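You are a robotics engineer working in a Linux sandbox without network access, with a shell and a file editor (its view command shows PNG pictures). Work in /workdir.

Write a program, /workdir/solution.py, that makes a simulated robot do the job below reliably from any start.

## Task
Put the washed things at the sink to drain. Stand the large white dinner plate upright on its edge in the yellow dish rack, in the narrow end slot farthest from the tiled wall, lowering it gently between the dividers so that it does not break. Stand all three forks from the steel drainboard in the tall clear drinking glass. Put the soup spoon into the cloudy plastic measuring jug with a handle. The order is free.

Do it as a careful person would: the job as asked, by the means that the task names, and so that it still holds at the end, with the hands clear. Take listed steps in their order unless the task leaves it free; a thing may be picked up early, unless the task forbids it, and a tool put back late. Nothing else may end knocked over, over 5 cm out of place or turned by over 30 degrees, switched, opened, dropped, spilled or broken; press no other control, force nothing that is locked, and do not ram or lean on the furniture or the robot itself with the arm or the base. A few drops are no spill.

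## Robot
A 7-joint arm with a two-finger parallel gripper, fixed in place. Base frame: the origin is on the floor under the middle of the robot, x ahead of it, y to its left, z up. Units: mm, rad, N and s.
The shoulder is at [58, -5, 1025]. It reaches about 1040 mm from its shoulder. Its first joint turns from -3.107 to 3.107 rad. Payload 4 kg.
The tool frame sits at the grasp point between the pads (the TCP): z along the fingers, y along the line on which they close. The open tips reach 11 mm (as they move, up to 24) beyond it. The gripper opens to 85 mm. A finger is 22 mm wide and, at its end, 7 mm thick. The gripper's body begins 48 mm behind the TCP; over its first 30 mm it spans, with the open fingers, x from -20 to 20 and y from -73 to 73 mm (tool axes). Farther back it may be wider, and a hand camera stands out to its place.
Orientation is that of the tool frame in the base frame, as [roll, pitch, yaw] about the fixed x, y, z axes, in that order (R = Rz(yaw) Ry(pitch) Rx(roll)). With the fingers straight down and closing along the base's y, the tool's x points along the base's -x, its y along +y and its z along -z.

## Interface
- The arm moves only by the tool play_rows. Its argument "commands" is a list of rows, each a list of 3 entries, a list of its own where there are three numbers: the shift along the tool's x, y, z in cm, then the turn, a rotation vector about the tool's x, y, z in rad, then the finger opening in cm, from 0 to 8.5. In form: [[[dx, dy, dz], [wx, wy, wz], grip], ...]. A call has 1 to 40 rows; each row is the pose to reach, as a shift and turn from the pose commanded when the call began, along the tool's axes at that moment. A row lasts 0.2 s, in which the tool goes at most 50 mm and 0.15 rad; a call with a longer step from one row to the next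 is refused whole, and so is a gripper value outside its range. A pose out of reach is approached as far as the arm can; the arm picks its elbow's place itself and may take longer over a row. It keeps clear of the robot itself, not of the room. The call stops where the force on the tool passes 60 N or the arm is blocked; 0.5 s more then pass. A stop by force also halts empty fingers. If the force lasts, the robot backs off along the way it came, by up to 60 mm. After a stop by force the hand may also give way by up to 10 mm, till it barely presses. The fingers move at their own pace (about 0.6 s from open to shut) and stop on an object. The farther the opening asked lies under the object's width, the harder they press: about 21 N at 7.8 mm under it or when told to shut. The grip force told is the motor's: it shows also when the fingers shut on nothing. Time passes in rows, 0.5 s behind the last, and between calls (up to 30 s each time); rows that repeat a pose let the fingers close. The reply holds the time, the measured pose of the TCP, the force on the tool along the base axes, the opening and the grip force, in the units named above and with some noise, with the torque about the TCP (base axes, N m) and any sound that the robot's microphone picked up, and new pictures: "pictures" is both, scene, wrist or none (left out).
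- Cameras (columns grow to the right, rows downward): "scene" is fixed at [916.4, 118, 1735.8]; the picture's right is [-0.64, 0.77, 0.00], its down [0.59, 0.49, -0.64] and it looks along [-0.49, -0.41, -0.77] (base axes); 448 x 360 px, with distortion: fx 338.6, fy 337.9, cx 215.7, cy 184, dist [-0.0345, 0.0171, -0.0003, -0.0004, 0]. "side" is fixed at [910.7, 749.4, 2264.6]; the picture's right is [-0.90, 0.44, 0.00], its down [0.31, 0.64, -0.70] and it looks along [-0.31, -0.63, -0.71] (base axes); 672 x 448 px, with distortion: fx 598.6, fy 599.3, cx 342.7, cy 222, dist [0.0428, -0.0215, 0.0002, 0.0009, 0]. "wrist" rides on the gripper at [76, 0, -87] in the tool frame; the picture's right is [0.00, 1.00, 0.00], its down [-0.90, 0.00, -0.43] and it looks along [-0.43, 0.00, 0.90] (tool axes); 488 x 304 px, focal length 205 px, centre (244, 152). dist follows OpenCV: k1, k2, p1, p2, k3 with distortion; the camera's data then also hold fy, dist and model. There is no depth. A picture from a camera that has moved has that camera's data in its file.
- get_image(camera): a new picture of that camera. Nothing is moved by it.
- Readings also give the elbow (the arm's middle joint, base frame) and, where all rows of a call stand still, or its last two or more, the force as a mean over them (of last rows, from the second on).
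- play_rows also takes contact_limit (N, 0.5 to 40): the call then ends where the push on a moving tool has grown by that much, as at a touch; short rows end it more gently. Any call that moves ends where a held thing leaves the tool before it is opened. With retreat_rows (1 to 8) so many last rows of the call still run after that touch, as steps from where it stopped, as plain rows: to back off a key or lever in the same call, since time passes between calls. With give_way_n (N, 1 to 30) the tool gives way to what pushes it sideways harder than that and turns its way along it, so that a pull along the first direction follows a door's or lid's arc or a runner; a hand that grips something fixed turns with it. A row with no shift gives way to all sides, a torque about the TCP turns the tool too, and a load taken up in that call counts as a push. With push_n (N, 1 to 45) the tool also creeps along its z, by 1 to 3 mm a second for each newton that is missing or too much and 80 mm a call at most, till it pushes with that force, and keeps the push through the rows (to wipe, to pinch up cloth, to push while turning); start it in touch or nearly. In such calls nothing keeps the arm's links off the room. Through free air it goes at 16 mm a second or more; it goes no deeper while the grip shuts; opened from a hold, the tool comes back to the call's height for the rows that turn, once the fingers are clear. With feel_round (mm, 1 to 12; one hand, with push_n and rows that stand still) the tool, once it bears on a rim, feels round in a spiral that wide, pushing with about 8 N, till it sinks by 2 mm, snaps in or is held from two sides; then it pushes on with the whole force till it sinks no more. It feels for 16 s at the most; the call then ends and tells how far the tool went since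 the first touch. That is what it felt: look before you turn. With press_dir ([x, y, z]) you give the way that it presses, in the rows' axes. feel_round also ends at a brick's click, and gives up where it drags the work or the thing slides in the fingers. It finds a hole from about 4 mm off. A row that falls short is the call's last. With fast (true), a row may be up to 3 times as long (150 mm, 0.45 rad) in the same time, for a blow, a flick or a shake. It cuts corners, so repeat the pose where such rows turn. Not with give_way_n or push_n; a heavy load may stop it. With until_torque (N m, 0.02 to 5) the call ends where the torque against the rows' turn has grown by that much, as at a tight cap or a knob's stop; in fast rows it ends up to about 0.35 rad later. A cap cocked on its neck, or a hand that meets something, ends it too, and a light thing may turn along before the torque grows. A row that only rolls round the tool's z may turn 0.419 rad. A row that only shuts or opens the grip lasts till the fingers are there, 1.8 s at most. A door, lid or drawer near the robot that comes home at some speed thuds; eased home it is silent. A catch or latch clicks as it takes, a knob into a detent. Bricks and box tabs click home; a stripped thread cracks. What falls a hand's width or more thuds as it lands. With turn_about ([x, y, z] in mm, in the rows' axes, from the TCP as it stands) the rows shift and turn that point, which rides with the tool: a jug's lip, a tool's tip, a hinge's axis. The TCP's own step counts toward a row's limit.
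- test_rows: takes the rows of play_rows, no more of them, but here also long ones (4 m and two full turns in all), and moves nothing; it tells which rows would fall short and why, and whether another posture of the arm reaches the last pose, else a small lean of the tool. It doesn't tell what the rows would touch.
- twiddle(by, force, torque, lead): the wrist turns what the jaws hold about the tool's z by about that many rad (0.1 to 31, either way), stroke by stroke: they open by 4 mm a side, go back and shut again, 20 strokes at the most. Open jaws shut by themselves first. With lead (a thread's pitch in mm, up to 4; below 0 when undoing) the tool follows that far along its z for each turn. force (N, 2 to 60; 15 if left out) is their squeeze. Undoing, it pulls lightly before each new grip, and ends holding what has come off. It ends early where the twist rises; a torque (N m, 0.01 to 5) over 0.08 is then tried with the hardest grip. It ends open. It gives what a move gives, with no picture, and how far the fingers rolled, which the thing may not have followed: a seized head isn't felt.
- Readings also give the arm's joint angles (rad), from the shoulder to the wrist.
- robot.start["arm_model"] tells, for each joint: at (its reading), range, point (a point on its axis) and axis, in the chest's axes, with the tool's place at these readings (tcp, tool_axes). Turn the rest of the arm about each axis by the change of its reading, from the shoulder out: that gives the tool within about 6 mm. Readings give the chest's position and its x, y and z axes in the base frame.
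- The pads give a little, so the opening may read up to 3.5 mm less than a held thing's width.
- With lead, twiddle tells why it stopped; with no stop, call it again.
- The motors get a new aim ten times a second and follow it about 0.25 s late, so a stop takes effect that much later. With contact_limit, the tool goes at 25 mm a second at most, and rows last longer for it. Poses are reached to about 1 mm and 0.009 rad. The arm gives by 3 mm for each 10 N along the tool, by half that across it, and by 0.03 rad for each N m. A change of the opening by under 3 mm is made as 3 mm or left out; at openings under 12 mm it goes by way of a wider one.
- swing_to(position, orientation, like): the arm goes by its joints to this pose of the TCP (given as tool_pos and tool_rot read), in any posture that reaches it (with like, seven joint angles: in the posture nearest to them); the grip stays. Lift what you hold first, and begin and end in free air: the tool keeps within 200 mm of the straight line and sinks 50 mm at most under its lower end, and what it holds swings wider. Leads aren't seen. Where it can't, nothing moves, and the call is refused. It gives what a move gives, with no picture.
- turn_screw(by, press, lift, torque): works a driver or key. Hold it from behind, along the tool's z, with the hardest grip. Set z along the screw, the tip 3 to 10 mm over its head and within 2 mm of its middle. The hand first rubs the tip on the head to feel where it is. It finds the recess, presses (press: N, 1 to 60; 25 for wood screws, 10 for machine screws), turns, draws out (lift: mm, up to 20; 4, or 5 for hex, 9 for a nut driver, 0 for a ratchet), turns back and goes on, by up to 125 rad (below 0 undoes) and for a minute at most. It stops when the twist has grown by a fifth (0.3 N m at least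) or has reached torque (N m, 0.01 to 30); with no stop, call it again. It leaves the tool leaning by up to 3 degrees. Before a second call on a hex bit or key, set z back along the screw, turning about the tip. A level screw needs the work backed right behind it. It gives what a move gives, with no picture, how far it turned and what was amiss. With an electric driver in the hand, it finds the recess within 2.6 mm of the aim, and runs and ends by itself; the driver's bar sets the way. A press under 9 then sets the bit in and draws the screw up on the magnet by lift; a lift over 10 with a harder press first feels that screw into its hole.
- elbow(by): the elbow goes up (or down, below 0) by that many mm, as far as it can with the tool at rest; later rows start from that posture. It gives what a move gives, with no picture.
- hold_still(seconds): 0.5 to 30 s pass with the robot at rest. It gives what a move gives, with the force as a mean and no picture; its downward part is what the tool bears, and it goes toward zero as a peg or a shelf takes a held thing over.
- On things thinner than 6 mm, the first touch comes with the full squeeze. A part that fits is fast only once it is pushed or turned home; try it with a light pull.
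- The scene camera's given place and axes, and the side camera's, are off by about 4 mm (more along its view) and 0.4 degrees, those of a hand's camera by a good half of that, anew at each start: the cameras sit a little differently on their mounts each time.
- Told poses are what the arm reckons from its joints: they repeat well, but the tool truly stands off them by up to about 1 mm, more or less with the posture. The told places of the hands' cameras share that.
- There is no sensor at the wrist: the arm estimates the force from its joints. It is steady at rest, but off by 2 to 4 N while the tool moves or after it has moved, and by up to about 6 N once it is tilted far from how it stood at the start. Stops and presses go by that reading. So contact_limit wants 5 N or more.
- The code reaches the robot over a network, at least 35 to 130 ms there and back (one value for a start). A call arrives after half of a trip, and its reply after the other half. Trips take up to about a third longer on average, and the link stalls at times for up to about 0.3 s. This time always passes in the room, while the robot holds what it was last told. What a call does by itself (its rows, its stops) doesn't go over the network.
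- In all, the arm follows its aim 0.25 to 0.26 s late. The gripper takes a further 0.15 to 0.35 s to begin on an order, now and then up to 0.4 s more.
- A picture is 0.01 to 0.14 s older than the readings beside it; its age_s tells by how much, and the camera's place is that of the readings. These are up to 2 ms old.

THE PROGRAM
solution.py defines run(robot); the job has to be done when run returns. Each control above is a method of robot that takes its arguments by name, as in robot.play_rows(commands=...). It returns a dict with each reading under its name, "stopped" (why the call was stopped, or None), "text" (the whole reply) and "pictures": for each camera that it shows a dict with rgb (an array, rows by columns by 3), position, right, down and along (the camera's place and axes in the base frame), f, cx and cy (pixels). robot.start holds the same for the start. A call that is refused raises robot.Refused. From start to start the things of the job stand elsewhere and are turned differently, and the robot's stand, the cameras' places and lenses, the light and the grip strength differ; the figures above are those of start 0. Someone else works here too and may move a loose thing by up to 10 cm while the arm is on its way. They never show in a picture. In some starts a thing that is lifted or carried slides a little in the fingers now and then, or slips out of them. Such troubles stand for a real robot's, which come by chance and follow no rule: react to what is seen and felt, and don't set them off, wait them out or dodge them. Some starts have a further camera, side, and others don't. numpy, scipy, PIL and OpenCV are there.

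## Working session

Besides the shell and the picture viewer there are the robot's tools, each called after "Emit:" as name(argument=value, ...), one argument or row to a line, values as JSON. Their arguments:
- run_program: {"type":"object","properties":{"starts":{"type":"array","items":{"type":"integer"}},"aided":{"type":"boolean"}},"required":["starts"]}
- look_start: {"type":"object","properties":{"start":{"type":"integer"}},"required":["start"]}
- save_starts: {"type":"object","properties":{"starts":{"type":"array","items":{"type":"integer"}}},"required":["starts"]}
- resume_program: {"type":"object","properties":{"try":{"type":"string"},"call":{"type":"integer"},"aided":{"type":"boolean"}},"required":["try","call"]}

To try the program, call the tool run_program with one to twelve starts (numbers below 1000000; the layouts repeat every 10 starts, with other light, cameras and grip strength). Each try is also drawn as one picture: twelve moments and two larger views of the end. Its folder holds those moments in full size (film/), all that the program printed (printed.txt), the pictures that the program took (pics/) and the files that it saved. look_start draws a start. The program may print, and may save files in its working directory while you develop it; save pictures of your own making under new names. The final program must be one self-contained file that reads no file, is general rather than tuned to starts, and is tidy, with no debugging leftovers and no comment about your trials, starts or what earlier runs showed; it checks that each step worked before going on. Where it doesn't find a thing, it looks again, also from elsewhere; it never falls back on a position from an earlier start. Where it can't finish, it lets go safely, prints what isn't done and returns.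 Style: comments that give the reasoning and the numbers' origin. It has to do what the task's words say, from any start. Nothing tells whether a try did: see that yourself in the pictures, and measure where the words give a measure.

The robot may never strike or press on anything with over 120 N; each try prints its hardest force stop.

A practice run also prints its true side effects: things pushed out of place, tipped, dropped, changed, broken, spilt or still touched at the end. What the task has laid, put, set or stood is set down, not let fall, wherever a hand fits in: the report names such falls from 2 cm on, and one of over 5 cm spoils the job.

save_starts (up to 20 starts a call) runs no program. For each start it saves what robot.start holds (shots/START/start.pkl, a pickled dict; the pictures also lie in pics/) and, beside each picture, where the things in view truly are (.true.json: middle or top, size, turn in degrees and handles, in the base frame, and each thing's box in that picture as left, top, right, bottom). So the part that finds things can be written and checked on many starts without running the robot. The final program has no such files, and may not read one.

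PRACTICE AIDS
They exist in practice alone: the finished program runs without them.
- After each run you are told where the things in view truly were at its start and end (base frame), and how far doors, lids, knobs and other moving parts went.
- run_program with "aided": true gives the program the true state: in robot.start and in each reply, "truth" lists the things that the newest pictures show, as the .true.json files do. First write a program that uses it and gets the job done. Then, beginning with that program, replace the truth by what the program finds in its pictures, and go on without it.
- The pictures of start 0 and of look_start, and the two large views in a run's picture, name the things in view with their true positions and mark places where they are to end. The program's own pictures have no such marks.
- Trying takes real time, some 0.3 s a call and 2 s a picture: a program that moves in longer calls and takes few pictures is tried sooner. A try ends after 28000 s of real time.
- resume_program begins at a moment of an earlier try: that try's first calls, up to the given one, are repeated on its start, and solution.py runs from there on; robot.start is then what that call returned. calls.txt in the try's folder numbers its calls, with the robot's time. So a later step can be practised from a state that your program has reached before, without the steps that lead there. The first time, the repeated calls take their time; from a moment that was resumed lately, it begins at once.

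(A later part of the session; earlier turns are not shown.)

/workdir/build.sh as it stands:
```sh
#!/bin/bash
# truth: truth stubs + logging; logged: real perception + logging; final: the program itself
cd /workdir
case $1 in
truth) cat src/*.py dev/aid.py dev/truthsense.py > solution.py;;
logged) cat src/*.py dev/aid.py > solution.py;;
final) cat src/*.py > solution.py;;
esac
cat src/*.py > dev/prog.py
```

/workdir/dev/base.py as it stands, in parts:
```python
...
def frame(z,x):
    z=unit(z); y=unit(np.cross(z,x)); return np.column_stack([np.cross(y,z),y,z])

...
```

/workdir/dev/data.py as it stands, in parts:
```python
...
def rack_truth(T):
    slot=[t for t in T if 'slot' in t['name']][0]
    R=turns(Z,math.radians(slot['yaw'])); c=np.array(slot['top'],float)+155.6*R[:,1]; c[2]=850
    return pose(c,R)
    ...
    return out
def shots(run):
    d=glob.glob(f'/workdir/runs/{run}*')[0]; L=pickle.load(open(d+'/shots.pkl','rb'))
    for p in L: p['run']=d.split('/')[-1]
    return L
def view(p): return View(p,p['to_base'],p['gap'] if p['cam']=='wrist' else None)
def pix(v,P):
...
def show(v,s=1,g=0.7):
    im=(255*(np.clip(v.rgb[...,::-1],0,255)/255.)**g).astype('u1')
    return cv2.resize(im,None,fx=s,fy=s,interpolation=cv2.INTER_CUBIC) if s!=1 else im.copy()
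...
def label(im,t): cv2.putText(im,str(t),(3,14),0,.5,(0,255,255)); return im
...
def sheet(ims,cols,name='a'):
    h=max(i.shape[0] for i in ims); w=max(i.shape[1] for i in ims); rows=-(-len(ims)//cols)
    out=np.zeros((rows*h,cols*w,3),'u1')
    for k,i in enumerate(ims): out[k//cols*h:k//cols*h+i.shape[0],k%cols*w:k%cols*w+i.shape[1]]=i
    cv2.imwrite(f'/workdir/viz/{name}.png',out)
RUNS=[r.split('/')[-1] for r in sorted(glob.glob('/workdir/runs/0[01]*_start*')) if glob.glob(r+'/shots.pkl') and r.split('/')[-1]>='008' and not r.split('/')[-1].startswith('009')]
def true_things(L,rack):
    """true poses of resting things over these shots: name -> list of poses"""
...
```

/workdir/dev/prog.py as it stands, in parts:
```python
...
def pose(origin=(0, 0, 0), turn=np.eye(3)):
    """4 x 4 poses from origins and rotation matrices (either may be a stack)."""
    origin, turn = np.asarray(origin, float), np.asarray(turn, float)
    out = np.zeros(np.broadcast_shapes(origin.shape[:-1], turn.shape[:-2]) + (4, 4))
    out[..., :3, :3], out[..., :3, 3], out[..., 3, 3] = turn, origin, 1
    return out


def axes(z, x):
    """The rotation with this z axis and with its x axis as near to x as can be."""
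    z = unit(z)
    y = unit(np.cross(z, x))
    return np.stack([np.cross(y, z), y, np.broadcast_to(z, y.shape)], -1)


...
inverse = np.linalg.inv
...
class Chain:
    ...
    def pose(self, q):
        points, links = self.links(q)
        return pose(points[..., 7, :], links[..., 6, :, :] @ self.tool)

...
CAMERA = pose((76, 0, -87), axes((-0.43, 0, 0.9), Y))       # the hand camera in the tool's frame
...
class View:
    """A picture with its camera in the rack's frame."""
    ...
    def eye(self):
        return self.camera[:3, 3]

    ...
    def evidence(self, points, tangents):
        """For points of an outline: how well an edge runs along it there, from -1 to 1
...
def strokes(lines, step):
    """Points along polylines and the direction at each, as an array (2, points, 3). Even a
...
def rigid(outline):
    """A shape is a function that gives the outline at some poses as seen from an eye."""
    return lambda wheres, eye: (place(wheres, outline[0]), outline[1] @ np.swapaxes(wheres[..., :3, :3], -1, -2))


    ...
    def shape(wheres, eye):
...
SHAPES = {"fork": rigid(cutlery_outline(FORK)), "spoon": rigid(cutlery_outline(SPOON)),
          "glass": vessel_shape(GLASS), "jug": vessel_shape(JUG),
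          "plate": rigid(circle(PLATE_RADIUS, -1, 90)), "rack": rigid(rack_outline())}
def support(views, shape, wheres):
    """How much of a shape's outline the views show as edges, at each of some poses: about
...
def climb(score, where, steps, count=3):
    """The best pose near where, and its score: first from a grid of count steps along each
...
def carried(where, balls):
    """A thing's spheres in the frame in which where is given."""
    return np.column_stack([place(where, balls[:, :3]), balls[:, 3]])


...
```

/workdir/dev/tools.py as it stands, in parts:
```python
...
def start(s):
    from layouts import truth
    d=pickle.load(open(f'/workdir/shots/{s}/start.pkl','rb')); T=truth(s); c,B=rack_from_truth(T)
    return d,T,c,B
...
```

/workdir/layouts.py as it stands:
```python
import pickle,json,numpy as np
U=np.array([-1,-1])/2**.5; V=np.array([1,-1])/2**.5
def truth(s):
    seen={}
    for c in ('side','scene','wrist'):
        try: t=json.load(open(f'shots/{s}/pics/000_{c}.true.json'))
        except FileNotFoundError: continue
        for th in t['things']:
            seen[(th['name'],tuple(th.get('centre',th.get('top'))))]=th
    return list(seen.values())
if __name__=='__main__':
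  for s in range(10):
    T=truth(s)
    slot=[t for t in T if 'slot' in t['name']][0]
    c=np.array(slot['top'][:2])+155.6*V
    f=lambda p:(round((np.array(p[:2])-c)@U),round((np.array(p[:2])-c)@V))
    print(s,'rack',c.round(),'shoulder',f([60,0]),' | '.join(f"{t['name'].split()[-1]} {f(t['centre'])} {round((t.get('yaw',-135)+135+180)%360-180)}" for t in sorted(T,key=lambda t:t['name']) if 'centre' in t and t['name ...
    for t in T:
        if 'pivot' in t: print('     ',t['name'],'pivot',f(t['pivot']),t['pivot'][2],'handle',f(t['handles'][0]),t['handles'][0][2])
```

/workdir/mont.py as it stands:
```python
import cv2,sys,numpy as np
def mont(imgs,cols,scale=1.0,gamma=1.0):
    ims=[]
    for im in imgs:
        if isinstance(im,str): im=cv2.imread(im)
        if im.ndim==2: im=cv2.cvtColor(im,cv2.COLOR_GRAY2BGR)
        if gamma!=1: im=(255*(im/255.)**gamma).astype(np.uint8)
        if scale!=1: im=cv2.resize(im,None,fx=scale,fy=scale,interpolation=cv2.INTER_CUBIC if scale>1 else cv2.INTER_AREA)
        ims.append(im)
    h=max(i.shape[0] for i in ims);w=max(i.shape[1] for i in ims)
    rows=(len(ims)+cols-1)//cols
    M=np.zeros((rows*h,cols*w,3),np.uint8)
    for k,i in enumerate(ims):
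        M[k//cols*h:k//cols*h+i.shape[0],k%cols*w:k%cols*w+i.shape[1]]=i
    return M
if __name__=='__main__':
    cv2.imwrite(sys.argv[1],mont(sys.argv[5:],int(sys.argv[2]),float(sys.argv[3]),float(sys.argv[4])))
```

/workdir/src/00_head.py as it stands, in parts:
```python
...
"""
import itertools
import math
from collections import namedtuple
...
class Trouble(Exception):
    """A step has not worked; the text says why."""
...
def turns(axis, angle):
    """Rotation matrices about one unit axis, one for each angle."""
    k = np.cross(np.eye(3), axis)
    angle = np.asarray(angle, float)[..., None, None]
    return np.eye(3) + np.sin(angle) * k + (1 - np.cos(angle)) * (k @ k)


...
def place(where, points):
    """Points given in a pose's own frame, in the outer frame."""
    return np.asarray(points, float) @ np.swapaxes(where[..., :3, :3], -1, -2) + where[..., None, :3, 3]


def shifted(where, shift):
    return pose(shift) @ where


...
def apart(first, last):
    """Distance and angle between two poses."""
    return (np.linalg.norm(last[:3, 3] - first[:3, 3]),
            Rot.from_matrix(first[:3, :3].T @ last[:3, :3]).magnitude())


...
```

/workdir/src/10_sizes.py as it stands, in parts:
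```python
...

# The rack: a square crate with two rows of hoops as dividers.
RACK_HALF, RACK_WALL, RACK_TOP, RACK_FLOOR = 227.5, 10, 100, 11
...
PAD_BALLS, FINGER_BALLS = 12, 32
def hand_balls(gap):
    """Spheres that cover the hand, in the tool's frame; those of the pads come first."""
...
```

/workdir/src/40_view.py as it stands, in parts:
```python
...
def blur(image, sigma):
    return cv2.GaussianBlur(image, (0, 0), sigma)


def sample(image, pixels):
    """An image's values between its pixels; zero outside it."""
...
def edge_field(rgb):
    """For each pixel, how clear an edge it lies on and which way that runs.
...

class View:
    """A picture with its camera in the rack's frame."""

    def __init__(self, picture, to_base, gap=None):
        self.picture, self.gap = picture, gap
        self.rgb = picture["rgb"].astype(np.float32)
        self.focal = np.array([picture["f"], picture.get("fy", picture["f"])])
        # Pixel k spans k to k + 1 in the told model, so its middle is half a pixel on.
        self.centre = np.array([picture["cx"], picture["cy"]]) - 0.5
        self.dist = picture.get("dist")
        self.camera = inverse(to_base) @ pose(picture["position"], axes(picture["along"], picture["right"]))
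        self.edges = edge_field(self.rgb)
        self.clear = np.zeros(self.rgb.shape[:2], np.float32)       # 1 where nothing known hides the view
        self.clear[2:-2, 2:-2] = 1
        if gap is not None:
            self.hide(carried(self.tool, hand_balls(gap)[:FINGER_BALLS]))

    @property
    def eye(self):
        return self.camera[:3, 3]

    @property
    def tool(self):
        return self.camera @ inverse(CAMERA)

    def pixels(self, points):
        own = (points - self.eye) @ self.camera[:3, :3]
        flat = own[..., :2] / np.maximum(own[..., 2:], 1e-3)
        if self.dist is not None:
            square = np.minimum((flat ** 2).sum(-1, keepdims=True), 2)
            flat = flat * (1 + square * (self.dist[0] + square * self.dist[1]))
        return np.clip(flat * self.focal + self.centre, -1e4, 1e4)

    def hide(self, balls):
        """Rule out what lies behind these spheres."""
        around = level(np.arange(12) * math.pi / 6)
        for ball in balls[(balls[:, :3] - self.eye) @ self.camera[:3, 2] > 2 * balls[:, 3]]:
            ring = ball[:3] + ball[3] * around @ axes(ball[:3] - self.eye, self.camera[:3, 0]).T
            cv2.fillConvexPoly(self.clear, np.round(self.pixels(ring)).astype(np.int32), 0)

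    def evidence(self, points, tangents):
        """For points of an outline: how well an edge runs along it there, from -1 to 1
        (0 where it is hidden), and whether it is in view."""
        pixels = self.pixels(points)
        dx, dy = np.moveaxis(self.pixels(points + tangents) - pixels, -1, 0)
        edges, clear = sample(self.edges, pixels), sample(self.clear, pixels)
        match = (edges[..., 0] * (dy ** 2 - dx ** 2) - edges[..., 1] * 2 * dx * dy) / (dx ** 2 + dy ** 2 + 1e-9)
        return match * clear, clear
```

View /workdir/viz/a.png

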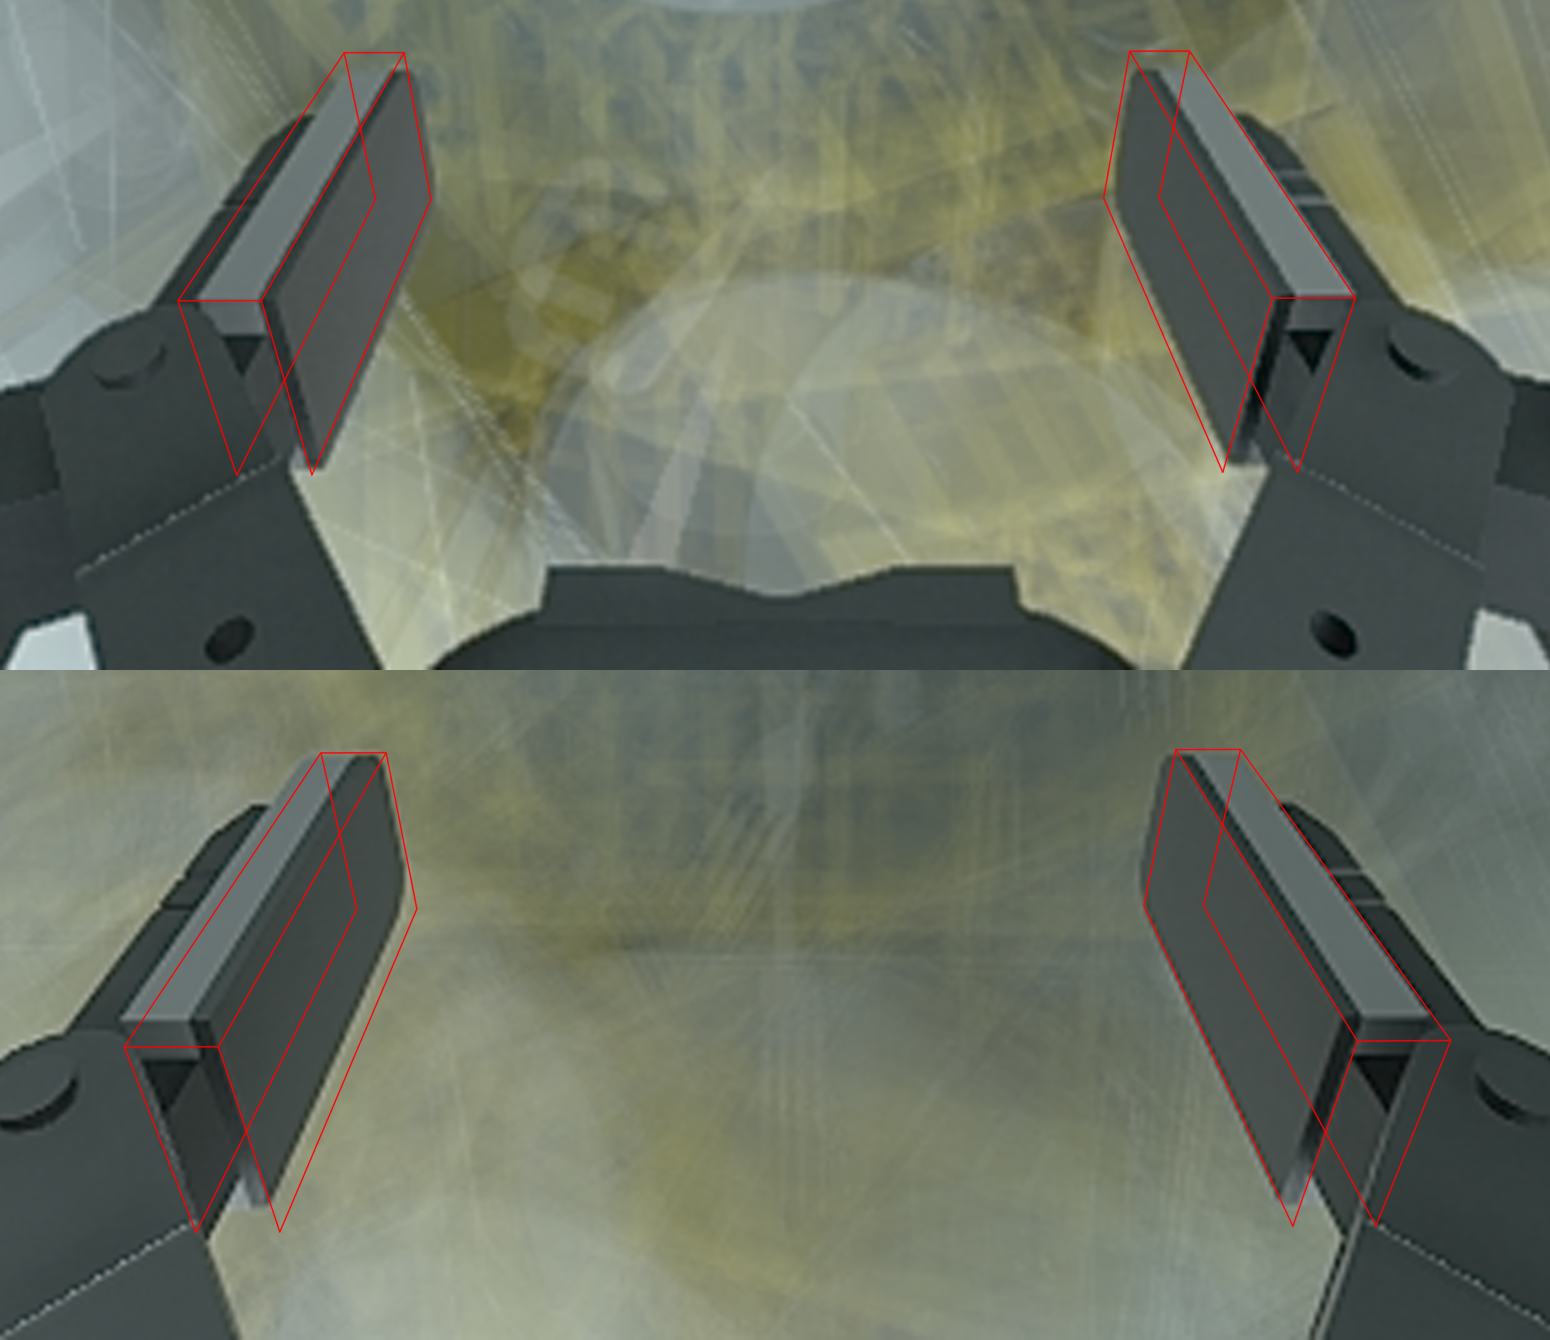

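```bash
cd /workdir && cat > t.py <<'EOF'
import sys; sys.path.insert(0,'dev')
from data import *
M=pickle.load(open('dev/mounts.pkl','rb'))
D={}
for r in RUNS:
    L=shots(r); S5=[p for p in L if p['tag']=='survey'][:10]
    items=[]
    for p in S5:
        v=view(p); T=true_things([p],p['to_base'])
        items.append((v,v.camera.copy(),[(SHAPES[n],w) for n in('fork','spoon','jug') for w in T.get(n,[])]+[(SHAPES['rack'],np.eye(4))]))
    f=View(S5[0],np.eye(4)); f.edges=np.mean([i[0].edges for i in items],0); f.camera=CAMERA
    D[r]=(items,f)
P=lambda x:pose(x[:3],Rot.from_rotvec(x[3:]/300).as_matrix())
def lines(g):
    xf,tip,y1,y2,base,xn=g
    L=[]
    for s in (1,-1):
        L+=[[(xf,s*42.5,-25),(xf,s*42.5,7)],[(-8,s*42.5,tip),(8,s*42.5,tip)],[(xn,s*y1,-25),(xn,s*y1,7)],[(xn,s*y2,-25),(xn,s*y2,7)],[(xn,s*44.5,base),(xn,s*48.5,base)]]
    return strokes(L,2)
def fingers(f,x,o):
    f.camera=CAMERA@P(x); return f.evidence(*o)[0].mean()
def scene(items,x):
    tot=0; d=P(x)
    for v,cam,things in items:
        v.camera=cam@d
        for sh,w in things: tot+=v.evidence(*sh(w,v.eye))[0].mean()
    return tot/len(items)/4
def nm(f,x0,s,n=400): 
    x0=np.array(x0,float); return optimize.minimize(f,x0,method='Nelder-Mead',options=dict(initial_simplex=np.vstack([x0,x0+s*np.eye(len(x0))]),xatol=.02,fatol=1e-4,maxfev=n))
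g=np.array([-11,11,43.8,49.2,-26,11.])
T={r:M[r].copy() for r in RUNS}
for it in range(4):
    o=lines(g)
    for r in RUNS:
        f=D[r][1]
        if it==0:
            G=np.array(list(itertools.product(np.arange(-3,3.1,.5),np.arange(-3,3.1,.5),np.arange(-3,3.1,1),[0],[0],[0])))+M[r]
            T[r]=G[np.argmax([fingers(f,x,o) for x in G])]
        t=nm(lambda t:-fingers(f,np.r_[t,M[r][3:]],o),T[r][:3],.5); T[r]=np.r_[t.x,M[r][3:]]
    g=nm(lambda g:-np.mean([fingers(D[r][1],T[r],o) for o in [lines(g)] for r in RUNS]),g,.5,300).x
    print(g.round(2),np.mean([T[r]-M[r] for r in RUNS],0).round(2),np.std([T[r]-M[r] for r in RUNS],0).round(2),flush=True)
o=lines(g)
for r in RUNS:
    items,f=D[r]
    res=nm(lambda x:-fingers(f,x,o)-scene(items,x),T[r],.7,500); x=res.x
    print(r,x[:3].round(1),np.degrees(x[3:]/300).round(2),'fingers',round(fingers(f,x,o),2),'scene',round(scene(items,x),3),'was',round(scene(items,M[r]),3),flush=True); T[r]=x
pickle.dump(T,open('dev/mounts2.pkl','wb'))
EOF
time python t.py
```

```text
[-10.66  11.14  44.25  49.46 -25.53  10.49] [ 0.17 -0.3   0.18  0.    0.    0.  ] [0.78 0.94 0.55 0.   0.   0.  ]
[-10.66  11.14  44.25  49.46 -25.53  10.49] [ 0.18 -0.32  0.2   0.    0.    0.  ] [0.78 0.95 0.52 0.   0.   0.  ]
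[-10.66  11.14  44.25  49.46 -25.53  10.49] [ 0.18 -0.32  0.21  0.    0.    0.  ] [0.78 0.95 0.52 0.   0.   0.  ]
[-10.66  11.14  44.25  49.46 -25.53  10.49] [ 0.18 -0.32  0.21  0.    0.    0.  ] [0.78 0.95 0.51 0.   0.   0.  ]
008_start20 [-1.6  3.  -2.6] [ 0.15  0.4  -0.17] fingers 0.88 scene 0.575 was 0.576
008_start21 [ 1.6 -0.7 -2.2] [-0.   -0.01 -0.01] fingers 0.83 scene 0.592 was 0.602
008_start22 [ 1.3 -0.9  7. ] [-0.13  0.28  0.08] fingers 0.81 scene 0.445 was 0.447
008_start23 [-0.1  0.7  4. ] [-0.13 -0.18  0.06] fingers 0.86 scene 0.355 was 0.356
008_start24 [3.  0.9 0.5] [-0.21  0.17 -0.03] fingers 0.83 scene 0.368 was 0.369
008_start25 [2.8 1.9 1.3] [0.07 0.14 0.  ] fingers 0.85 scene 0.57 was 0.572
010_start26 [-0.9 -0.5 -3.7] [0.05 0.22 0.16] fingers 0.85 scene 0.444 was 0.445
010_start27 [-0.4 -0.3  6.5] [0.19 0.09 0.16] fingers 0.87 scene 0.569 was 0.574
010_start28 [-2.4  1.7  5.7] [ 0.32 -0.07 -0.03] fingers 0.79 scene 0.439 was 0.441
010_start29 [-1.4 -1.5  6.3] [0.11 0.3  0.26] fingers 0.83 scene 0.534 was 0.538
010_start30 [1.5 2.6 0.1] [-0.01  0.25 -0.17] fingers 0.88 scene 0.521 was 0.528
010_start32 [ 0.6  1.3 -3.4] [ 0.23 -0.26  0.02] fingers 0.86 scene 0.656 was 0.657
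010_start35 [-0.5 -1.2  3.8] [ 0.25 -0.05  0.06] fingers 0.83 scene 0.441 was 0.442
real	0m17.515s
user	0m16.938s
sys	0m0.768s
```

```bash
cd /workdir
cat > t.py <<'EOF'
import sys; sys.path.insert(0,'dev')
from data import *
for r in RUNS[::3]:
    for p in shots(r)[:2]:
        tool=pose(p['tool_pos'],Rot.from_euler('xyz',p['tool_rot']).as_matrix()); cam=pose(p['position'],axes(p['along'],p['right']))
        d=inverse(CAMERA)@inverse(tool)@cam; print(r,d[:3,3].round(2),np.degrees(Rot.from_matrix(d[:3,:3]).as_rotvec()).round(2))
for s in range(20):
    st=pickle.load(open(f'shots/{s}/start.pkl','rb')); p=st['pictures']['wrist']
    tool=pose(st['tool_pos'],Rot.from_euler('xyz',st['tool_rot']).as_matrix()); cam=pose(p['position'],axes(p['along'],p['right']))
    d=inverse(CAMERA)@inverse(tool)@cam; print(s,d[:3,3].round(2),np.degrees(Rot.from_matrix(d[:3,:3]).as_rotvec()).round(2),st['finger_gap'],p['f'],{k:(q['rgb'].shape[:2],q['position'].round(),q.get('model'),np.round(q.get('dist',0),3)) for k,q in st['pictures'].items() if k=='scene'},list(st['pictures']))
EOF
time python t.py
```

```text
008_start20 [ 0.52 -0.82 -0.08] [ 0.05 -0.   -0.09]
008_start20 [ 0.36 -0.42  0.13] [ 0.08  0.06 -0.01]
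008_start23 [0.63 0.09 0.11] [ 0.12 -0.08  0.09]
008_start23 [ 0.56 -0.13 -0.22] [ 0.15 -0.05 -0.02]
010_start26 [0.24 0.94 0.39] [0.05 0.02 0.06]
010_start26 [0.03 0.94 0.25] [ 0.07 -0.   -0.1 ]
010_start29 [-0.1  -0.49 -0.16] [-0.04 -0.    0.07]
010_start29 [-0.12 -0.43  0.26] [0.03 0.03 0.01]
010_start35 [-0.18 -0.36 -0.23] [ 0.    0.09 -0.05]
010_start35 [-0.35  0.22  0.92] [ 0.07  0.02 -0.06]
0 [-1.01 -0.09 -0.04] [0.05 0.06 0.03] 85.1 204.9 {'scene': ((360, 448), array([ 916.,  118., 1736.]), 'radial', array([-0.034,  0.017, -0.   , -0.   ,  0.   ]))} ['scene', 'wrist', 'side']
1 [-0.49  0.32  0.49] [-0.    0.05  0.02] 85.2 204.9 {'scene': ((360, 448), array([ 901.,  611., 1738.]), 'radial', array([-0.034,  0.017, -0.   , -0.   ,  0.   ]))} ['scene', 'wrist', 'side']
2 [-0.19 -0.45 -0.22] [-0.02 -0.08 -0.01] 85.2 204.9 {'scene': ((360, 448), array([ 740.,  289., 1705.]), 'radial', array([-0.034,  0.017, -0.   , -0.   ,  0.   ]))} ['scene', 'wrist', 'side']
3 [0.6  0.36 0.17] [ 0.12 -0.01 -0.01] 85.2 204.9 {'scene': ((360, 448), array([ 869., -104., 1902.]), 'radial', array([-0.034,  0.017, -0.   , -0.   ,  0.   ]))} ['scene', 'wrist', 'side']
4 [0.18 0.73 0.57] [0.09 0.03 0.06] 85.1 204.9 {'scene': ((360, 448), array([ 639.,  358., 1766.]), 'radial', array([-0.034,  0.017, -0.   , -0.   ,  0.   ]))} ['scene', 'wrist', 'side']
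5 [0.52 0.76 0.25] [ 0.05  0.05 -0.05] 85.2 204.9 {'scene': ((360, 448), array([ 958.,  121., 1637.]), 'radial', array([-0.034,  0.017, -0.   , -0.   ,  0.   ]))} ['scene', 'wrist', 'side']
6 [-0.7   0.09  0.04] [ 0.02 -0.04 -0.06] 85.3 204.9 {'scene': ((360, 448), array([1103.,   -8., 1680.]), 'radial', array([-0.034,  0.017, -0.   , -0.   ,  0.   ]))} ['scene', 'wrist', 'side']
7 [-0.29 -0.18  0.14] [ 0.07 -0.02  0.06] 85.2 204.9 {'scene': ((360, 448), array([ 718.,  399., 1690.]), 'radial', array([-0.034,  0.017, -0.   , -0.   ,  0.   ]))} ['scene', 'wrist', 'side']
8 [-0.17 -0.31 -0.04] [ 0.08 -0.05 -0.08] 85.2 204.9 {'scene': ((360, 448), array([ 602.,  536., 1590.]), 'radial', array([-0.034,  0.017, -0.   , -0.   ,  0.   ]))} ['scene', 'wrist', 'side']
9 [ 0.61 -0.04  0.09] [0.08 0.   0.07] 85.3 204.9 {'scene': ((360, 448), array([ 894.,  150., 1868.]), 'radial', array([-0.034,  0.017, -0.   , -0.   ,  0.   ]))} ['scene', 'wrist', 'side']
10 [0.63 0.59 0.33] [0.08 0.03 0.02] 85.2 204.9 {'scene': ((360, 448), array([ 784.,  393., 1528.]), 'radial', array([-0.034,  0.017, -0.   , -0.   ,  0.   ]))} ['scene', 'wrist', 'side']
11 [-0.33  0.45  0.44] [ 0.11  0.04 -0.04] 85.2 204.9 {'scene': ((360, 448), array([-178., -365., 1804.]), 'radial', array([-0.034,  0.017, -0.   , -0.   ,  0.   ]))} ['scene', 'wrist', 'side']
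12 [ 0.56 -0.26  0.2 ] [ 0.02 -0.05  0.08] 85.1 204.9 {'scene': ((360, 448), array([ 790.,  374., 1572.]), 'radial', array([-0.034,  0.017, -0.   , -0.   ,  0.   ]))} ['scene', 'wrist', 'side']
13 [-0.54  0.14  0.18] [0.06 0.03 0.05] 85.3 204.9 {'scene': ((360, 448), array([ 649.,  250., 1881.]), 'radial', array([-0.034,  0.017, -0.   , -0.   ,  0.   ]))} ['scene', 'wrist', 'side']
14 [-0.41 -0.09 -0.27] [ 0.03  0.06 -0.01] 85.2 204.9 {'scene': ((360, 448), array([ 846.,  417., 1596.]), 'radial', array([-0.034,  0.017, -0.   , -0.   ,  0.   ]))} ['scene', 'wrist', 'side']
15 [-0.26 -0.23 -0.16] [ 0.03  0.07 -0.08] 85.2 204.9 {'scene': ((360, 448), array([-249., -243., 1802.]), 'radial', array([-0.034,  0.017, -0.   , -0.   ,  0.   ]))} ['scene', 'wrist', 'side']
16 [-0.6  -0.08  0.4 ] [ 0.05 -0.07  0.07] 85.1 204.9 {'scene': ((360, 448), array([ 817.,  424., 1608.]), 'radial', array([-0.034,  0.017, -0.   , -0.   ,  0.   ]))} ['scene', 'wrist', 'side']
17 [ 0.16 -0.27 -0.07] [ 0.02 -0.    0.05] 85.0 204.9 {'scene': ((360, 448), array([ 915.,  192., 1764.]), 'radial', array([-0.034,  0.017, -0.   , -0.   ,  0.   ]))} ['scene', 'wrist', 'side']
18 [-0.1   0.09  0.04] [ 0.06 -0.07  0.08] 85.1 204.9 {'scene': ((360, 448), array([ 528.,  397., 1792.]), 'radial', array([-0.034,  0.017, -0.   , -0.   ,  0.   ]))} ['scene', 'wrist', 'side']
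19 [-0.22  0.29 -0.23] [ 0.1   0.04 -0.05] 85.1 204.9 {'scene': ((360, 448), array([ 969.,  275., 1717.]), 'radial', array([-0.034,  0.017, -0.   , -0.   ,  0.   ]))} ['scene', 'wrist', 'side']
real	0m0.612s
user	0m0.645s
sys	0m0.137s
```

```bash
cd /workdir && cat > t2.py <<'EOF'
import sys; sys.path.insert(0,'dev')
from data import *
ims=[]
for s in range(20):
    st=pickle.load(open(f'shots/{s}/start.pkl','rb')); p=st['pictures']['scene']
    ims.append(label(cv2.resize(p['rgb'][...,::-1],(310,250),interpolation=cv2.INTER_AREA),s))
sheet(ims,5)
EOF
python t2.py
```

```text
(no output)
```

View /workdir/viz/a.png

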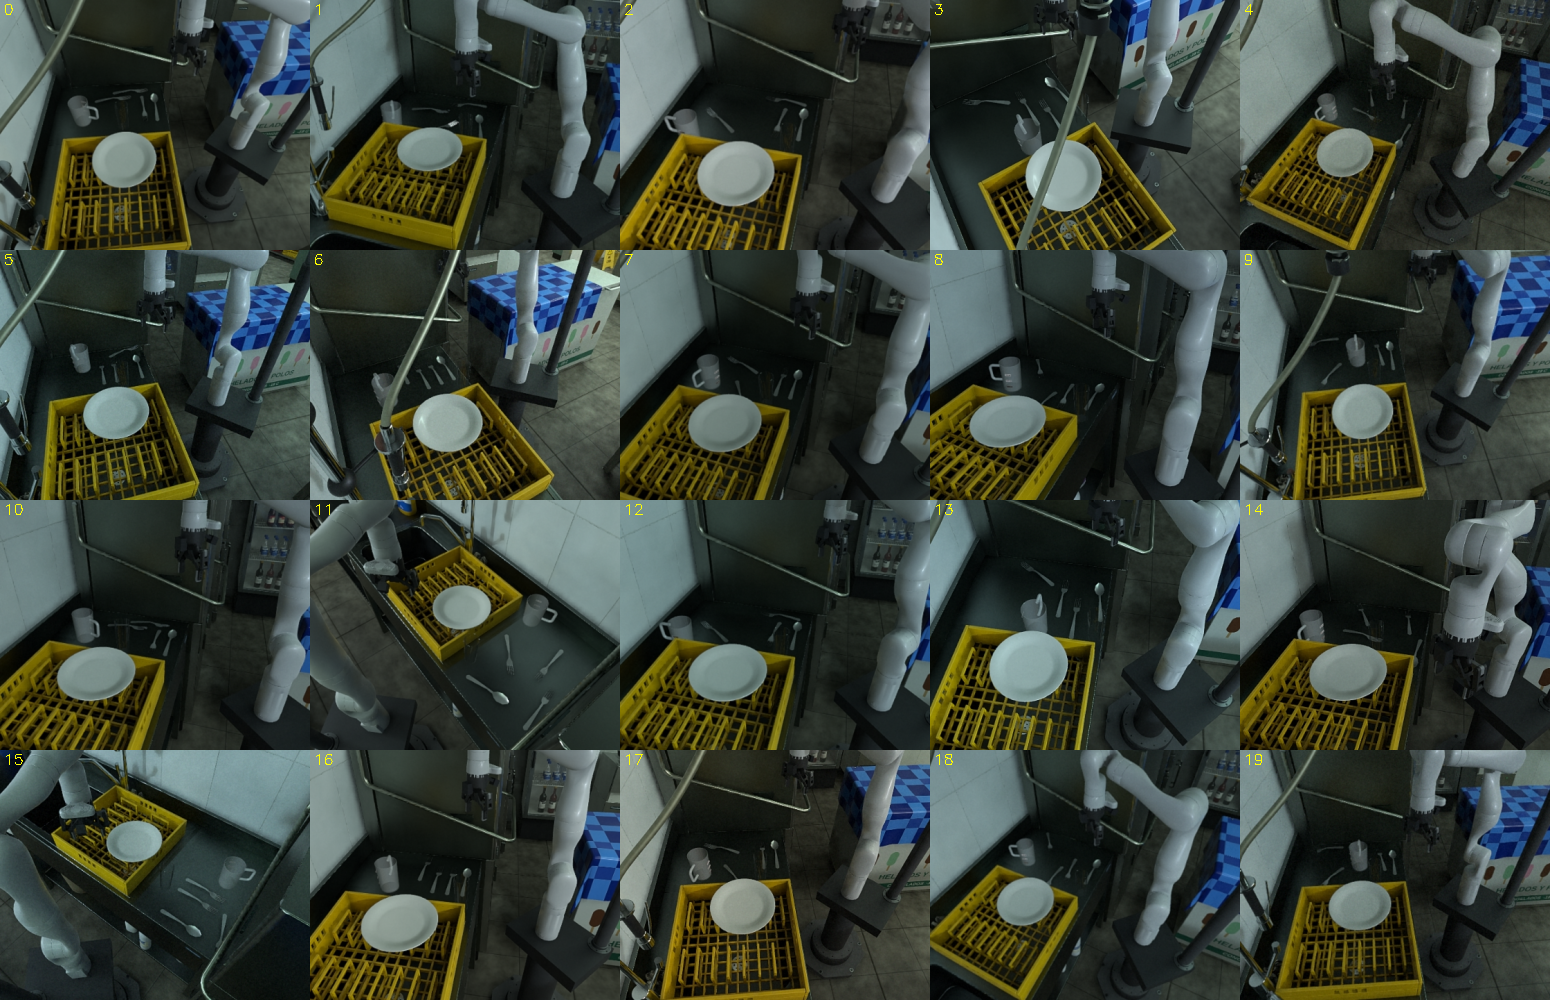

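```bash
cd /workdir && python - <<'EOF'
p='src/00_head.py'; s=open(p).read()
s=s.replace("import itertools\n","import copy\nimport itertools\n")
open(p,'w').write(s)
p='src/10_sizes.py'; s=open(p).read()
s=s.replace("# The rack: a square","COUNTER = 850       # its height over the floor\n\n# The rack: a square")
open(p,'w').write(s)
p='src/40_view.py'; s=open(p).read()
old=s[s.index("class View:"):s.index("    def pixels(")]
new='''class View:
    """A picture with its camera's pose. For the hand camera, gap is the fingers' opening
    and mount the shift, in the tool's frame, from its told to its true place."""

    def __init__(self, picture, gap=None, mount=np.zeros(3)):
        self.picture, self.gap = picture, gap
        self.rgb = picture["rgb"].astype(np.float32)
        self.focal = np.array([picture["f"], picture.get("fy", picture["f"])])
        # Pixel k spans k to k + 1 in the told model, so its middle is half a pixel on.
        self.centre = np.array([picture["cx"], picture["cy"]]) - 0.5
        self.dist = picture.get("dist")
        self.camera = pose(picture["position"], axes(picture["along"], picture["right"]))
        self.tool = self.camera @ inverse(CAMERA)
        self.camera = shifted(self.camera, self.tool[:3, :3] @ mount)
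        self.edges = edge_field(self.rgb)
        self.clear = np.zeros(self.rgb.shape[:2], np.float32)       # 1 where nothing known hides the view
        self.clear[2:-2, 2:-2] = 1
        if gap is not None:
            self.hide(carried(self.tool, hand_balls(gap)[:FINGER_BALLS]))

    def within(self, frame):
        """The same view with its poses given in another frame."""
        view = copy.copy(self)
        view.camera, view.tool = inverse(frame) @ self.camera, inverse(frame) @ self.tool
        view.clear = self.clear.copy()
        return view

    @property
    def eye(self):
        return self.camera[:3, 3]

    @property
    def yellow(self):
        """The rack's colour has next to no blue in it, in any light."""
        red, green, blue = np.moveaxis(blur(self.rgb, 0.7), -1, 0)
        return (np.minimum(red, green) > 1.8 * blue + 10).astype(np.float32)

    def point(self, pixel, height):
        """Where a pixel's ray meets a level plane."""
        ray = self.camera[:3, :3] @ np.append((pixel - self.centre) / self.focal, 1)
        return self.eye + ray * (height - self.eye[2]) / ray[2]

'''
s=s.replace(old,new)
open(p,'w').write(s)
p='dev/data.py'; s=open(p).read()
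s=s.replace("def view(p): return View(p,p['to_base'],p['gap'] if p['cam']=='wrist' else None)","""MOUNT={}
def mount(run):
    if run not in MOUNT:
        L=[p for p in shots(run) if p['tag']=='survey'][:5]; MOUNT[run]=find_mount([View(p) for p in L])
    return MOUNT[run]
def view(p): return View(p,p['gap'] if p['cam']=='wrist' else None,mount(p['run'])).within(p['to_base'])""")
s=s.replace("def shots(run):","import functools\n@functools.lru_cache(4)\ndef shots(run):")
open(p,'w').write(s)
EOF
cat > src/60_find.py <<'EOF'
# --------------------------------------------------------------------------
# Finding things
# --------------------------------------------------------------------------

def find_mount(views):
    """How far the hand camera sits off its told place, from where the open fingers show.

    Along its view that can be 8 mm, too much for the rim of a plate. What the camera is
    turned by, about 0.2 degrees, goes into this shift and leaves 1 mm at the board."""
    lines = [[(x, side * y, z) for x, y, z in line] for side in (-1, 1) for line in (
        [(-10.7, 42.5, -25), (-10.7, 42.5, 7)], [(-8, 42.5, 11.1), (8, 42.5, 11.1)],
        [(10.5, 44.2, 7), (10.5, 44.2, -25.5), (10.5, 49.4, -25.5), (10.5, 49.4, 7)])]
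    fingers = rigid(strokes(lines, 2.5))
    view = views[0].within(views[0].tool)
    view.edges = np.mean([other.edges for other in views], 0)     # only the hand stays put
    view.clear[:] = 1
    turn = pose(turn=CAMERA[:3, :3])
    found, score = climb(lambda wheres: support([view], fingers, wheres @ inverse(turn)),
                         turn, (0.7, 0.7, 1.5, 0, 0, 0), 21)
    return -found[:3, 3] if score > 0.4 else np.zeros(3)


def find_rack(views):
    """The rack's pose in the base frame, roughly, from its colour in views from afar."""
    masks = [view.yellow for view in views]
    blobs = [cv2.connectedComponentsWithStats(mask.astype(np.uint8)) for mask in masks]
    area, middle, view = max(((stats[k, cv2.CC_STAT_AREA], middles[k], view)
                              for view, (count, _, stats, middles) in zip(views, blobs) for k in range(1, count)),
                             key=lambda blob: blob[0], default=(0, None, None))
    if area < 1500:
        raise Trouble("the rack is not to be seen")
    square = strokes([np.array([(1, 1, 0), (-1, 1, 0), (-1, -1, 0), (1, -1, 0), (1, 1, 0)])], 0.25)[0]

    def score(wheres, margin):
        """Yellow just within the rim, and none past it or else none before the wall's foot."""
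        total = 0
        for view, mask in zip(views, masks):
            rim, past, before = (sample(mask, view.pixels(place(wheres, square * half + z * Z))) for half, z in (
                (RACK_HALF - RACK_WALL / 2, RACK_TOP - 10), (RACK_HALF + margin, RACK_TOP), (RACK_HALF + margin, 0)))
            total = total + (rim - np.minimum(past, before)).mean(-1)
        return total

    masks = [blur(mask, 2) for mask in masks]
    start = pose(view.point(middle, COUNTER + RACK_TOP / 2) - RACK_TOP / 2 * Z)
    rack = climb(lambda wheres: score(wheres, 25), start, (15, 15, 0, 0, 0, math.pi / 50), 25)[0]
    rack = climb(lambda wheres: score(wheres, 8), rack, (4, 4, 0, 0, 0, 0.012), 9)[0]
    # The crate is square. The robot stands before the drainboard, which tells the sides apart.
    quarters = rack @ pose(turn=turns(Z, np.arange(4) * math.pi / 2))
    return quarters[np.argmax(inverse(quarters)[:, :3, 3] @ (1, -2, 0))]


def refit_rack(views, reach):
    """The rack's pose, by the edges of its walls and hoops, within reach (mm) of the frame."""
    rack, score = climb(lambda wheres: support(views, SHAPES["rack"], wheres),
                        np.eye(4), (3, 3, 0, 0, 0, 0.008), 2 * (reach // 3) + 1)
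    return rack, score


EOF
./build.sh truth
cat > t.py <<'EOF'
import sys,time; sys.path.insert(0,'dev')
from data import *
from layouts import truth
def err(a,b):
    d=inverse(a)@b; return d[:3,3].round(1),round(math.degrees(math.atan2(d[1,0],d[0,0])),2)
for s in range(20):
    st=pickle.load(open(f'shots/{s}/start.pkl','rb')); T=rack_truth(truth(s)); out=[]
    for cams in (('scene',),('scene','side')):
        t=time.time(); V=[View(st['pictures'][c]) for c in cams]; r=find_rack(V); r2,sc=refit_rack([v.within(r) for v in V],12)
        out+=[err(T,r),err(T,r@r2),round(sc,2),round(time.time()-t,1)]
    print(s,*out)
M=pickle.load(open('dev/mounts2.pkl','rb'))
for r in RUNS:
    L=[p for p in shots(r) if p['tag']=='survey'][:5]
    t=time.time(); m=mount(r); t=time.time()-t
    r2,sc=refit_rack([view(p) for p in L],12); r3,sc3=refit_rack([view(L[0])],12)
    print(r,(CAMERA[:3,:3].T@m).round(1),(CAMERA[:3,:3].T@find_mount([View(L[0])])).round(1),M[r][:3].round(1),round(t,1),err(np.eye(4),r2),round(sc,2),err(np.eye(4),r3),round(sc3,2))
EOF
time python t.py
```

```text
0 (array([-3.6, -2.5,  0. ]), -0.22) (array([-10.6,  -3.3,   0. ]), -0.04) 0.48 0.4 (array([-3.7, -3.4,  0. ]), -0.07) (array([-6.7, -4. ,  0. ]), -0.02) 0.45 0.7
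1 (array([-33.2, -15.6,   0. ]), 3.74) (array([-31.2,  -4.2,   0. ]), 3.35) 0.23 0.3 (array([  1.7, -16.4,   0. ]), -1.07) (array([ 2.2, -0.2,  0. ]), -1.43) 0.4 0.7
2 (array([  3.4, -16. ,   0. ]), -0.06) (array([ -2., -16.,   0.]), 0.05) 0.38 0.4 (array([ -6.1, -17.7,   0. ]), 0.69) (array([-3.5, -3.4,  0. ]), -0.11) 0.37 0.7
3 (array([1.3, 1.7, 0. ]), -0.11) (array([-1.3,  2.4,  0. ]), 0.0) 0.42 0.4 (array([ 0.3,  4. , -0. ]), -0.11) (array([-3.8,  3.7, -0. ]), 0.39) 0.42 0.7
4 (array([-10.8,  -5.1,  -0. ]), 0.52) (array([-4.6,  5.5, -0. ]), 0.74) 0.37 0.3 (array([-15.1,   2.6,   0. ]), 0.16) (array([-2.3,  4.6,  0. ]), 0.3) 0.42 0.7
5 (array([ 1.9, -2.6, -0. ]), -0.51) (array([ 0.9, -1.5, -0. ]), -0.3) 0.45 0.3 (array([ 2.1, -4.6,  0. ]), 0.58) (array([ 0.6, -1.7,  0. ]), -0.29) 0.4 0.6
6 (array([ 1.9, -5.7,  0. ]), -0.38) (array([ 2.2, -4.2,  0. ]), -0.31) 0.4 0.3 (array([ 3.8, -4.9,  0. ]), -0.3) (array([ 2.2, -4.2,  0. ]), -0.23) 0.42 0.5
7 (array([73.5, -7.9,  0. ]), 3.67) (array([54.8, -7.2,  0. ]), 1.29) 0.14 0.3 (array([  4.6, -17.7,   0. ]), 0.67) (array([ 3.7, -9. ,  0. ]), 0.4) 0.37 0.5
8 (array([ 62.1, -21.2,   0. ]), 13.79) (array([ 46.9, -28.9,   0. ]), 12.98) 0.16 0.3 (array([-44. , -21.8,   0. ]), -0.0) (array([-25.6,  -3. ,   0. ]), 0.83) 0.3 0.6
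9 (array([3.8, 4.3, 0. ]), -0.36) (array([1.1, 4.3, 0. ]), 0.22) 0.44 0.3 (array([-2.2,  3.8,  0. ]), -0.24) (array([-6.6,  1.6,  0. ]), -0.03) 0.46 0.5
10 (array([83.3, -1.8,  0. ]), 3.19) (array([65. ,  7.3,  0. ]), 0.6) 0.14 0.3 (array([-8.6,  6.2,  0. ]), 0.47) (array([-2.6,  6.2,  0. ]), 0.52) 0.45 0.5
11 (array([25.4,  1.1,  0. ]), 5.16) (array([13.4,  5.5,  0. ]), 2.32) 0.35 0.2 (array([ 5.8, -4.4,  0. ]), -0.17) (array([ 7.3, -1.1,  0. ]), 0.03) 0.42 0.5
12 (array([86.2, -0.1,  0. ]), 1.56) (array([82.9,  8. ,  0. ]), 0.33) 0.1 0.3 (array([-6.7, -3.9,  0. ]), 0.71) (array([-3.3, -7.1,  0. ]), 0.18) 0.38 0.5
13 (array([92.6, -1.3,  0. ]), 0.85) (array([86.3,  0.3,  0. ]), -0.27) 0.14 0.2 (array([10.8, -1.2,  0. ]), 0.71) (array([-0.5,  1.4,  0. ]), -0.11) 0.42 0.5
14 (array([91.7,  5.1,  0. ]), 0.64) (array([90.6,  6.4,  0. ]), 0.25) 0.13 0.2 (array([-17.9,  -4.1,   0. ]), 0.05) (array([-1.5, -2.6,  0. ]), 0.12) 0.4 0.5
15 (array([ 10.4, -23.3,   0. ]), -4.08) (array([-7.2, -6.2,  0. ]), -1.24) 0.35 0.2 (array([ 7.1, -1.5,  0. ]), -0.16) (array([-5.9, -1. ,  0. ]), 0.03) 0.43 0.5
16 (array([104.4,  -9.7,   0. ]), 1.58) (array([98.5,  5.7,  0. ]), 0.02) 0.09 0.3 (array([ 15.9, -15.1,   0. ]), 2.33) (array([ 8.7, -5.3,  0. ]), 0.11) 0.39 0.5
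17 (array([ 1.4, -0.2,  0. ]), -0.17) (array([-5.4, -1. ,  0. ]), 0.13) 0.48 0.2 (array([-2.2, -0.1,  0. ]), -0.02) (array([-3.7, -1.6,  0. ]), 0.16) 0.48 0.5
18 (array([ -2. , -24.2,   0. ]), 0.38) (array([ 1.4, -5.5,  0. ]), -1.0) 0.38 0.3 (array([-1.9, -4.2,  0. ]), -0.23) (array([-1.2, -2.7,  0. ]), -0.09) 0.44 0.5
19 (array([ 2.1, -7.3, -0. ]), -0.05) (array([ 8.6, -8.1, -0. ]), 0.08) 0.46 0.3 (array([  2.5, -11.1,  -0. ]), 0.15) (array([ 7.7, -8.1, -0. ]), -0.01) 0.42 0.5
008_start20 [-0.6  2.8 -2.5] [-0.6  2.6 -2.1] [-1.6  3.  -2.6] 0.4 (array([-1.4,  0.8,  0. ]), 0.0) 0.41 (array([-0.7,  1. ,  0. ]), -0.05) 0.43
008_start21 [ 1.6 -0.7 -2.1] [ 1.6 -0.8 -2.2] [ 1.6 -0.7 -2.2] 0.3 (array([ 0.3, -0.7,  0. ]), 0.07) 0.42 (array([ 0.5, -0.8,  0. ]), 0.16) 0.41
008_start22 [ 1.7 -0.6  6.8] [ 1.8 -0.6  6.8] [ 1.3 -0.9  7. ] 0.5 (array([1.5, 0.7, 0. ]), 0.23) 0.41 (array([1.9, 1. , 0. ]), 0.34) 0.41
008_start23 [-0.6  0.9  3.9] [-0.5  0.9  3.9] [-0.1  0.7  4. ] 0.3 (array([-1., -1.,  0.]), 0.05) 0.43 (array([-1. , -0.5,  0. ]), 0.14) 0.4
008_start24 [3.4 1.3 0.3] [3.4 1.2 0.4] [3.  0.9 0.5] 0.3 (array([0.8, 0.6, 0. ]), -0.16) 0.39 (array([1.5, 0.4, 0. ]), -0.11) 0.4
008_start25 [3.  1.9 1.3] [3.1 1.7 1.5] [2.8 1.9 1.3] 0.3 (array([-0.6, -0.3,  0. ]), 0.18) 0.44 (array([-0.5,  0. ,  0. ]), 0.3) 0.42
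010_start26 [-0.6 -0.5 -3.8] [-0.6 -0.5 -3.6] [-0.9 -0.5 -3.7] 0.3 (array([-0.7,  1.5,  0. ]), 0.05) 0.4 (array([-0.7,  1.6,  0. ]), 0.18) 0.42
010_start27 [-0.4 -0.5  6.4] [-0.4 -0.5  6.4] [-0.4 -0.3  6.5] 0.3 (array([-2. , -0.7,  0. ]), 0.11) 0.45 (array([-2.2, -3. ,  0. ]), 0.28) 0.23
010_start28 [-2.5  1.2  6.2] [-2.5  1.   6.4] [-2.4  1.7  5.7] 0.4 (array([-2. ,  0.4,  0. ]), 0.11) 0.42 (array([-2. ,  0.7,  0. ]), 0.28) 0.4
010_start29 [-1.1 -1.5  6.4] [-1.1 -1.5  6.6] [-1.4 -1.5  6.3] 0.4 (array([-0.8,  1. ,  0. ]), 0.25) 0.44 (array([-0.8, -1.4,  0. ]), 0.32) 0.24
010_start30 [2.2 2.6 0.1] [2.2 2.5 0.2] [1.5 2.6 0.1] 0.3 (array([-1.5, -0. ,  0. ]), -0.11) 0.4 (array([-0.7,  0.3,  0. ]), -0.05) 0.4
010_start32 [ 0.1  0.9 -3.3] [ 0.1  0.9 -3.2] [ 0.6  1.3 -3.4] 0.3 (array([-1. , -1.5,  0. ]), 0.11) 0.39 (array([-1.8, -4.5,  0. ]), 0.18) 0.23
010_start35 [-0.7 -1.5  3.9] [-0.6 -1.5  3.9] [-0.5 -1.2  3.8] 0.2 (array([-1.2, -0.6,  0. ]), 0.23) 0.45 (array([-1., -0.,  0.]), 0.3) 0.41
real	0m31.882s
user	0m29.188s
sys	0m4.134s
```

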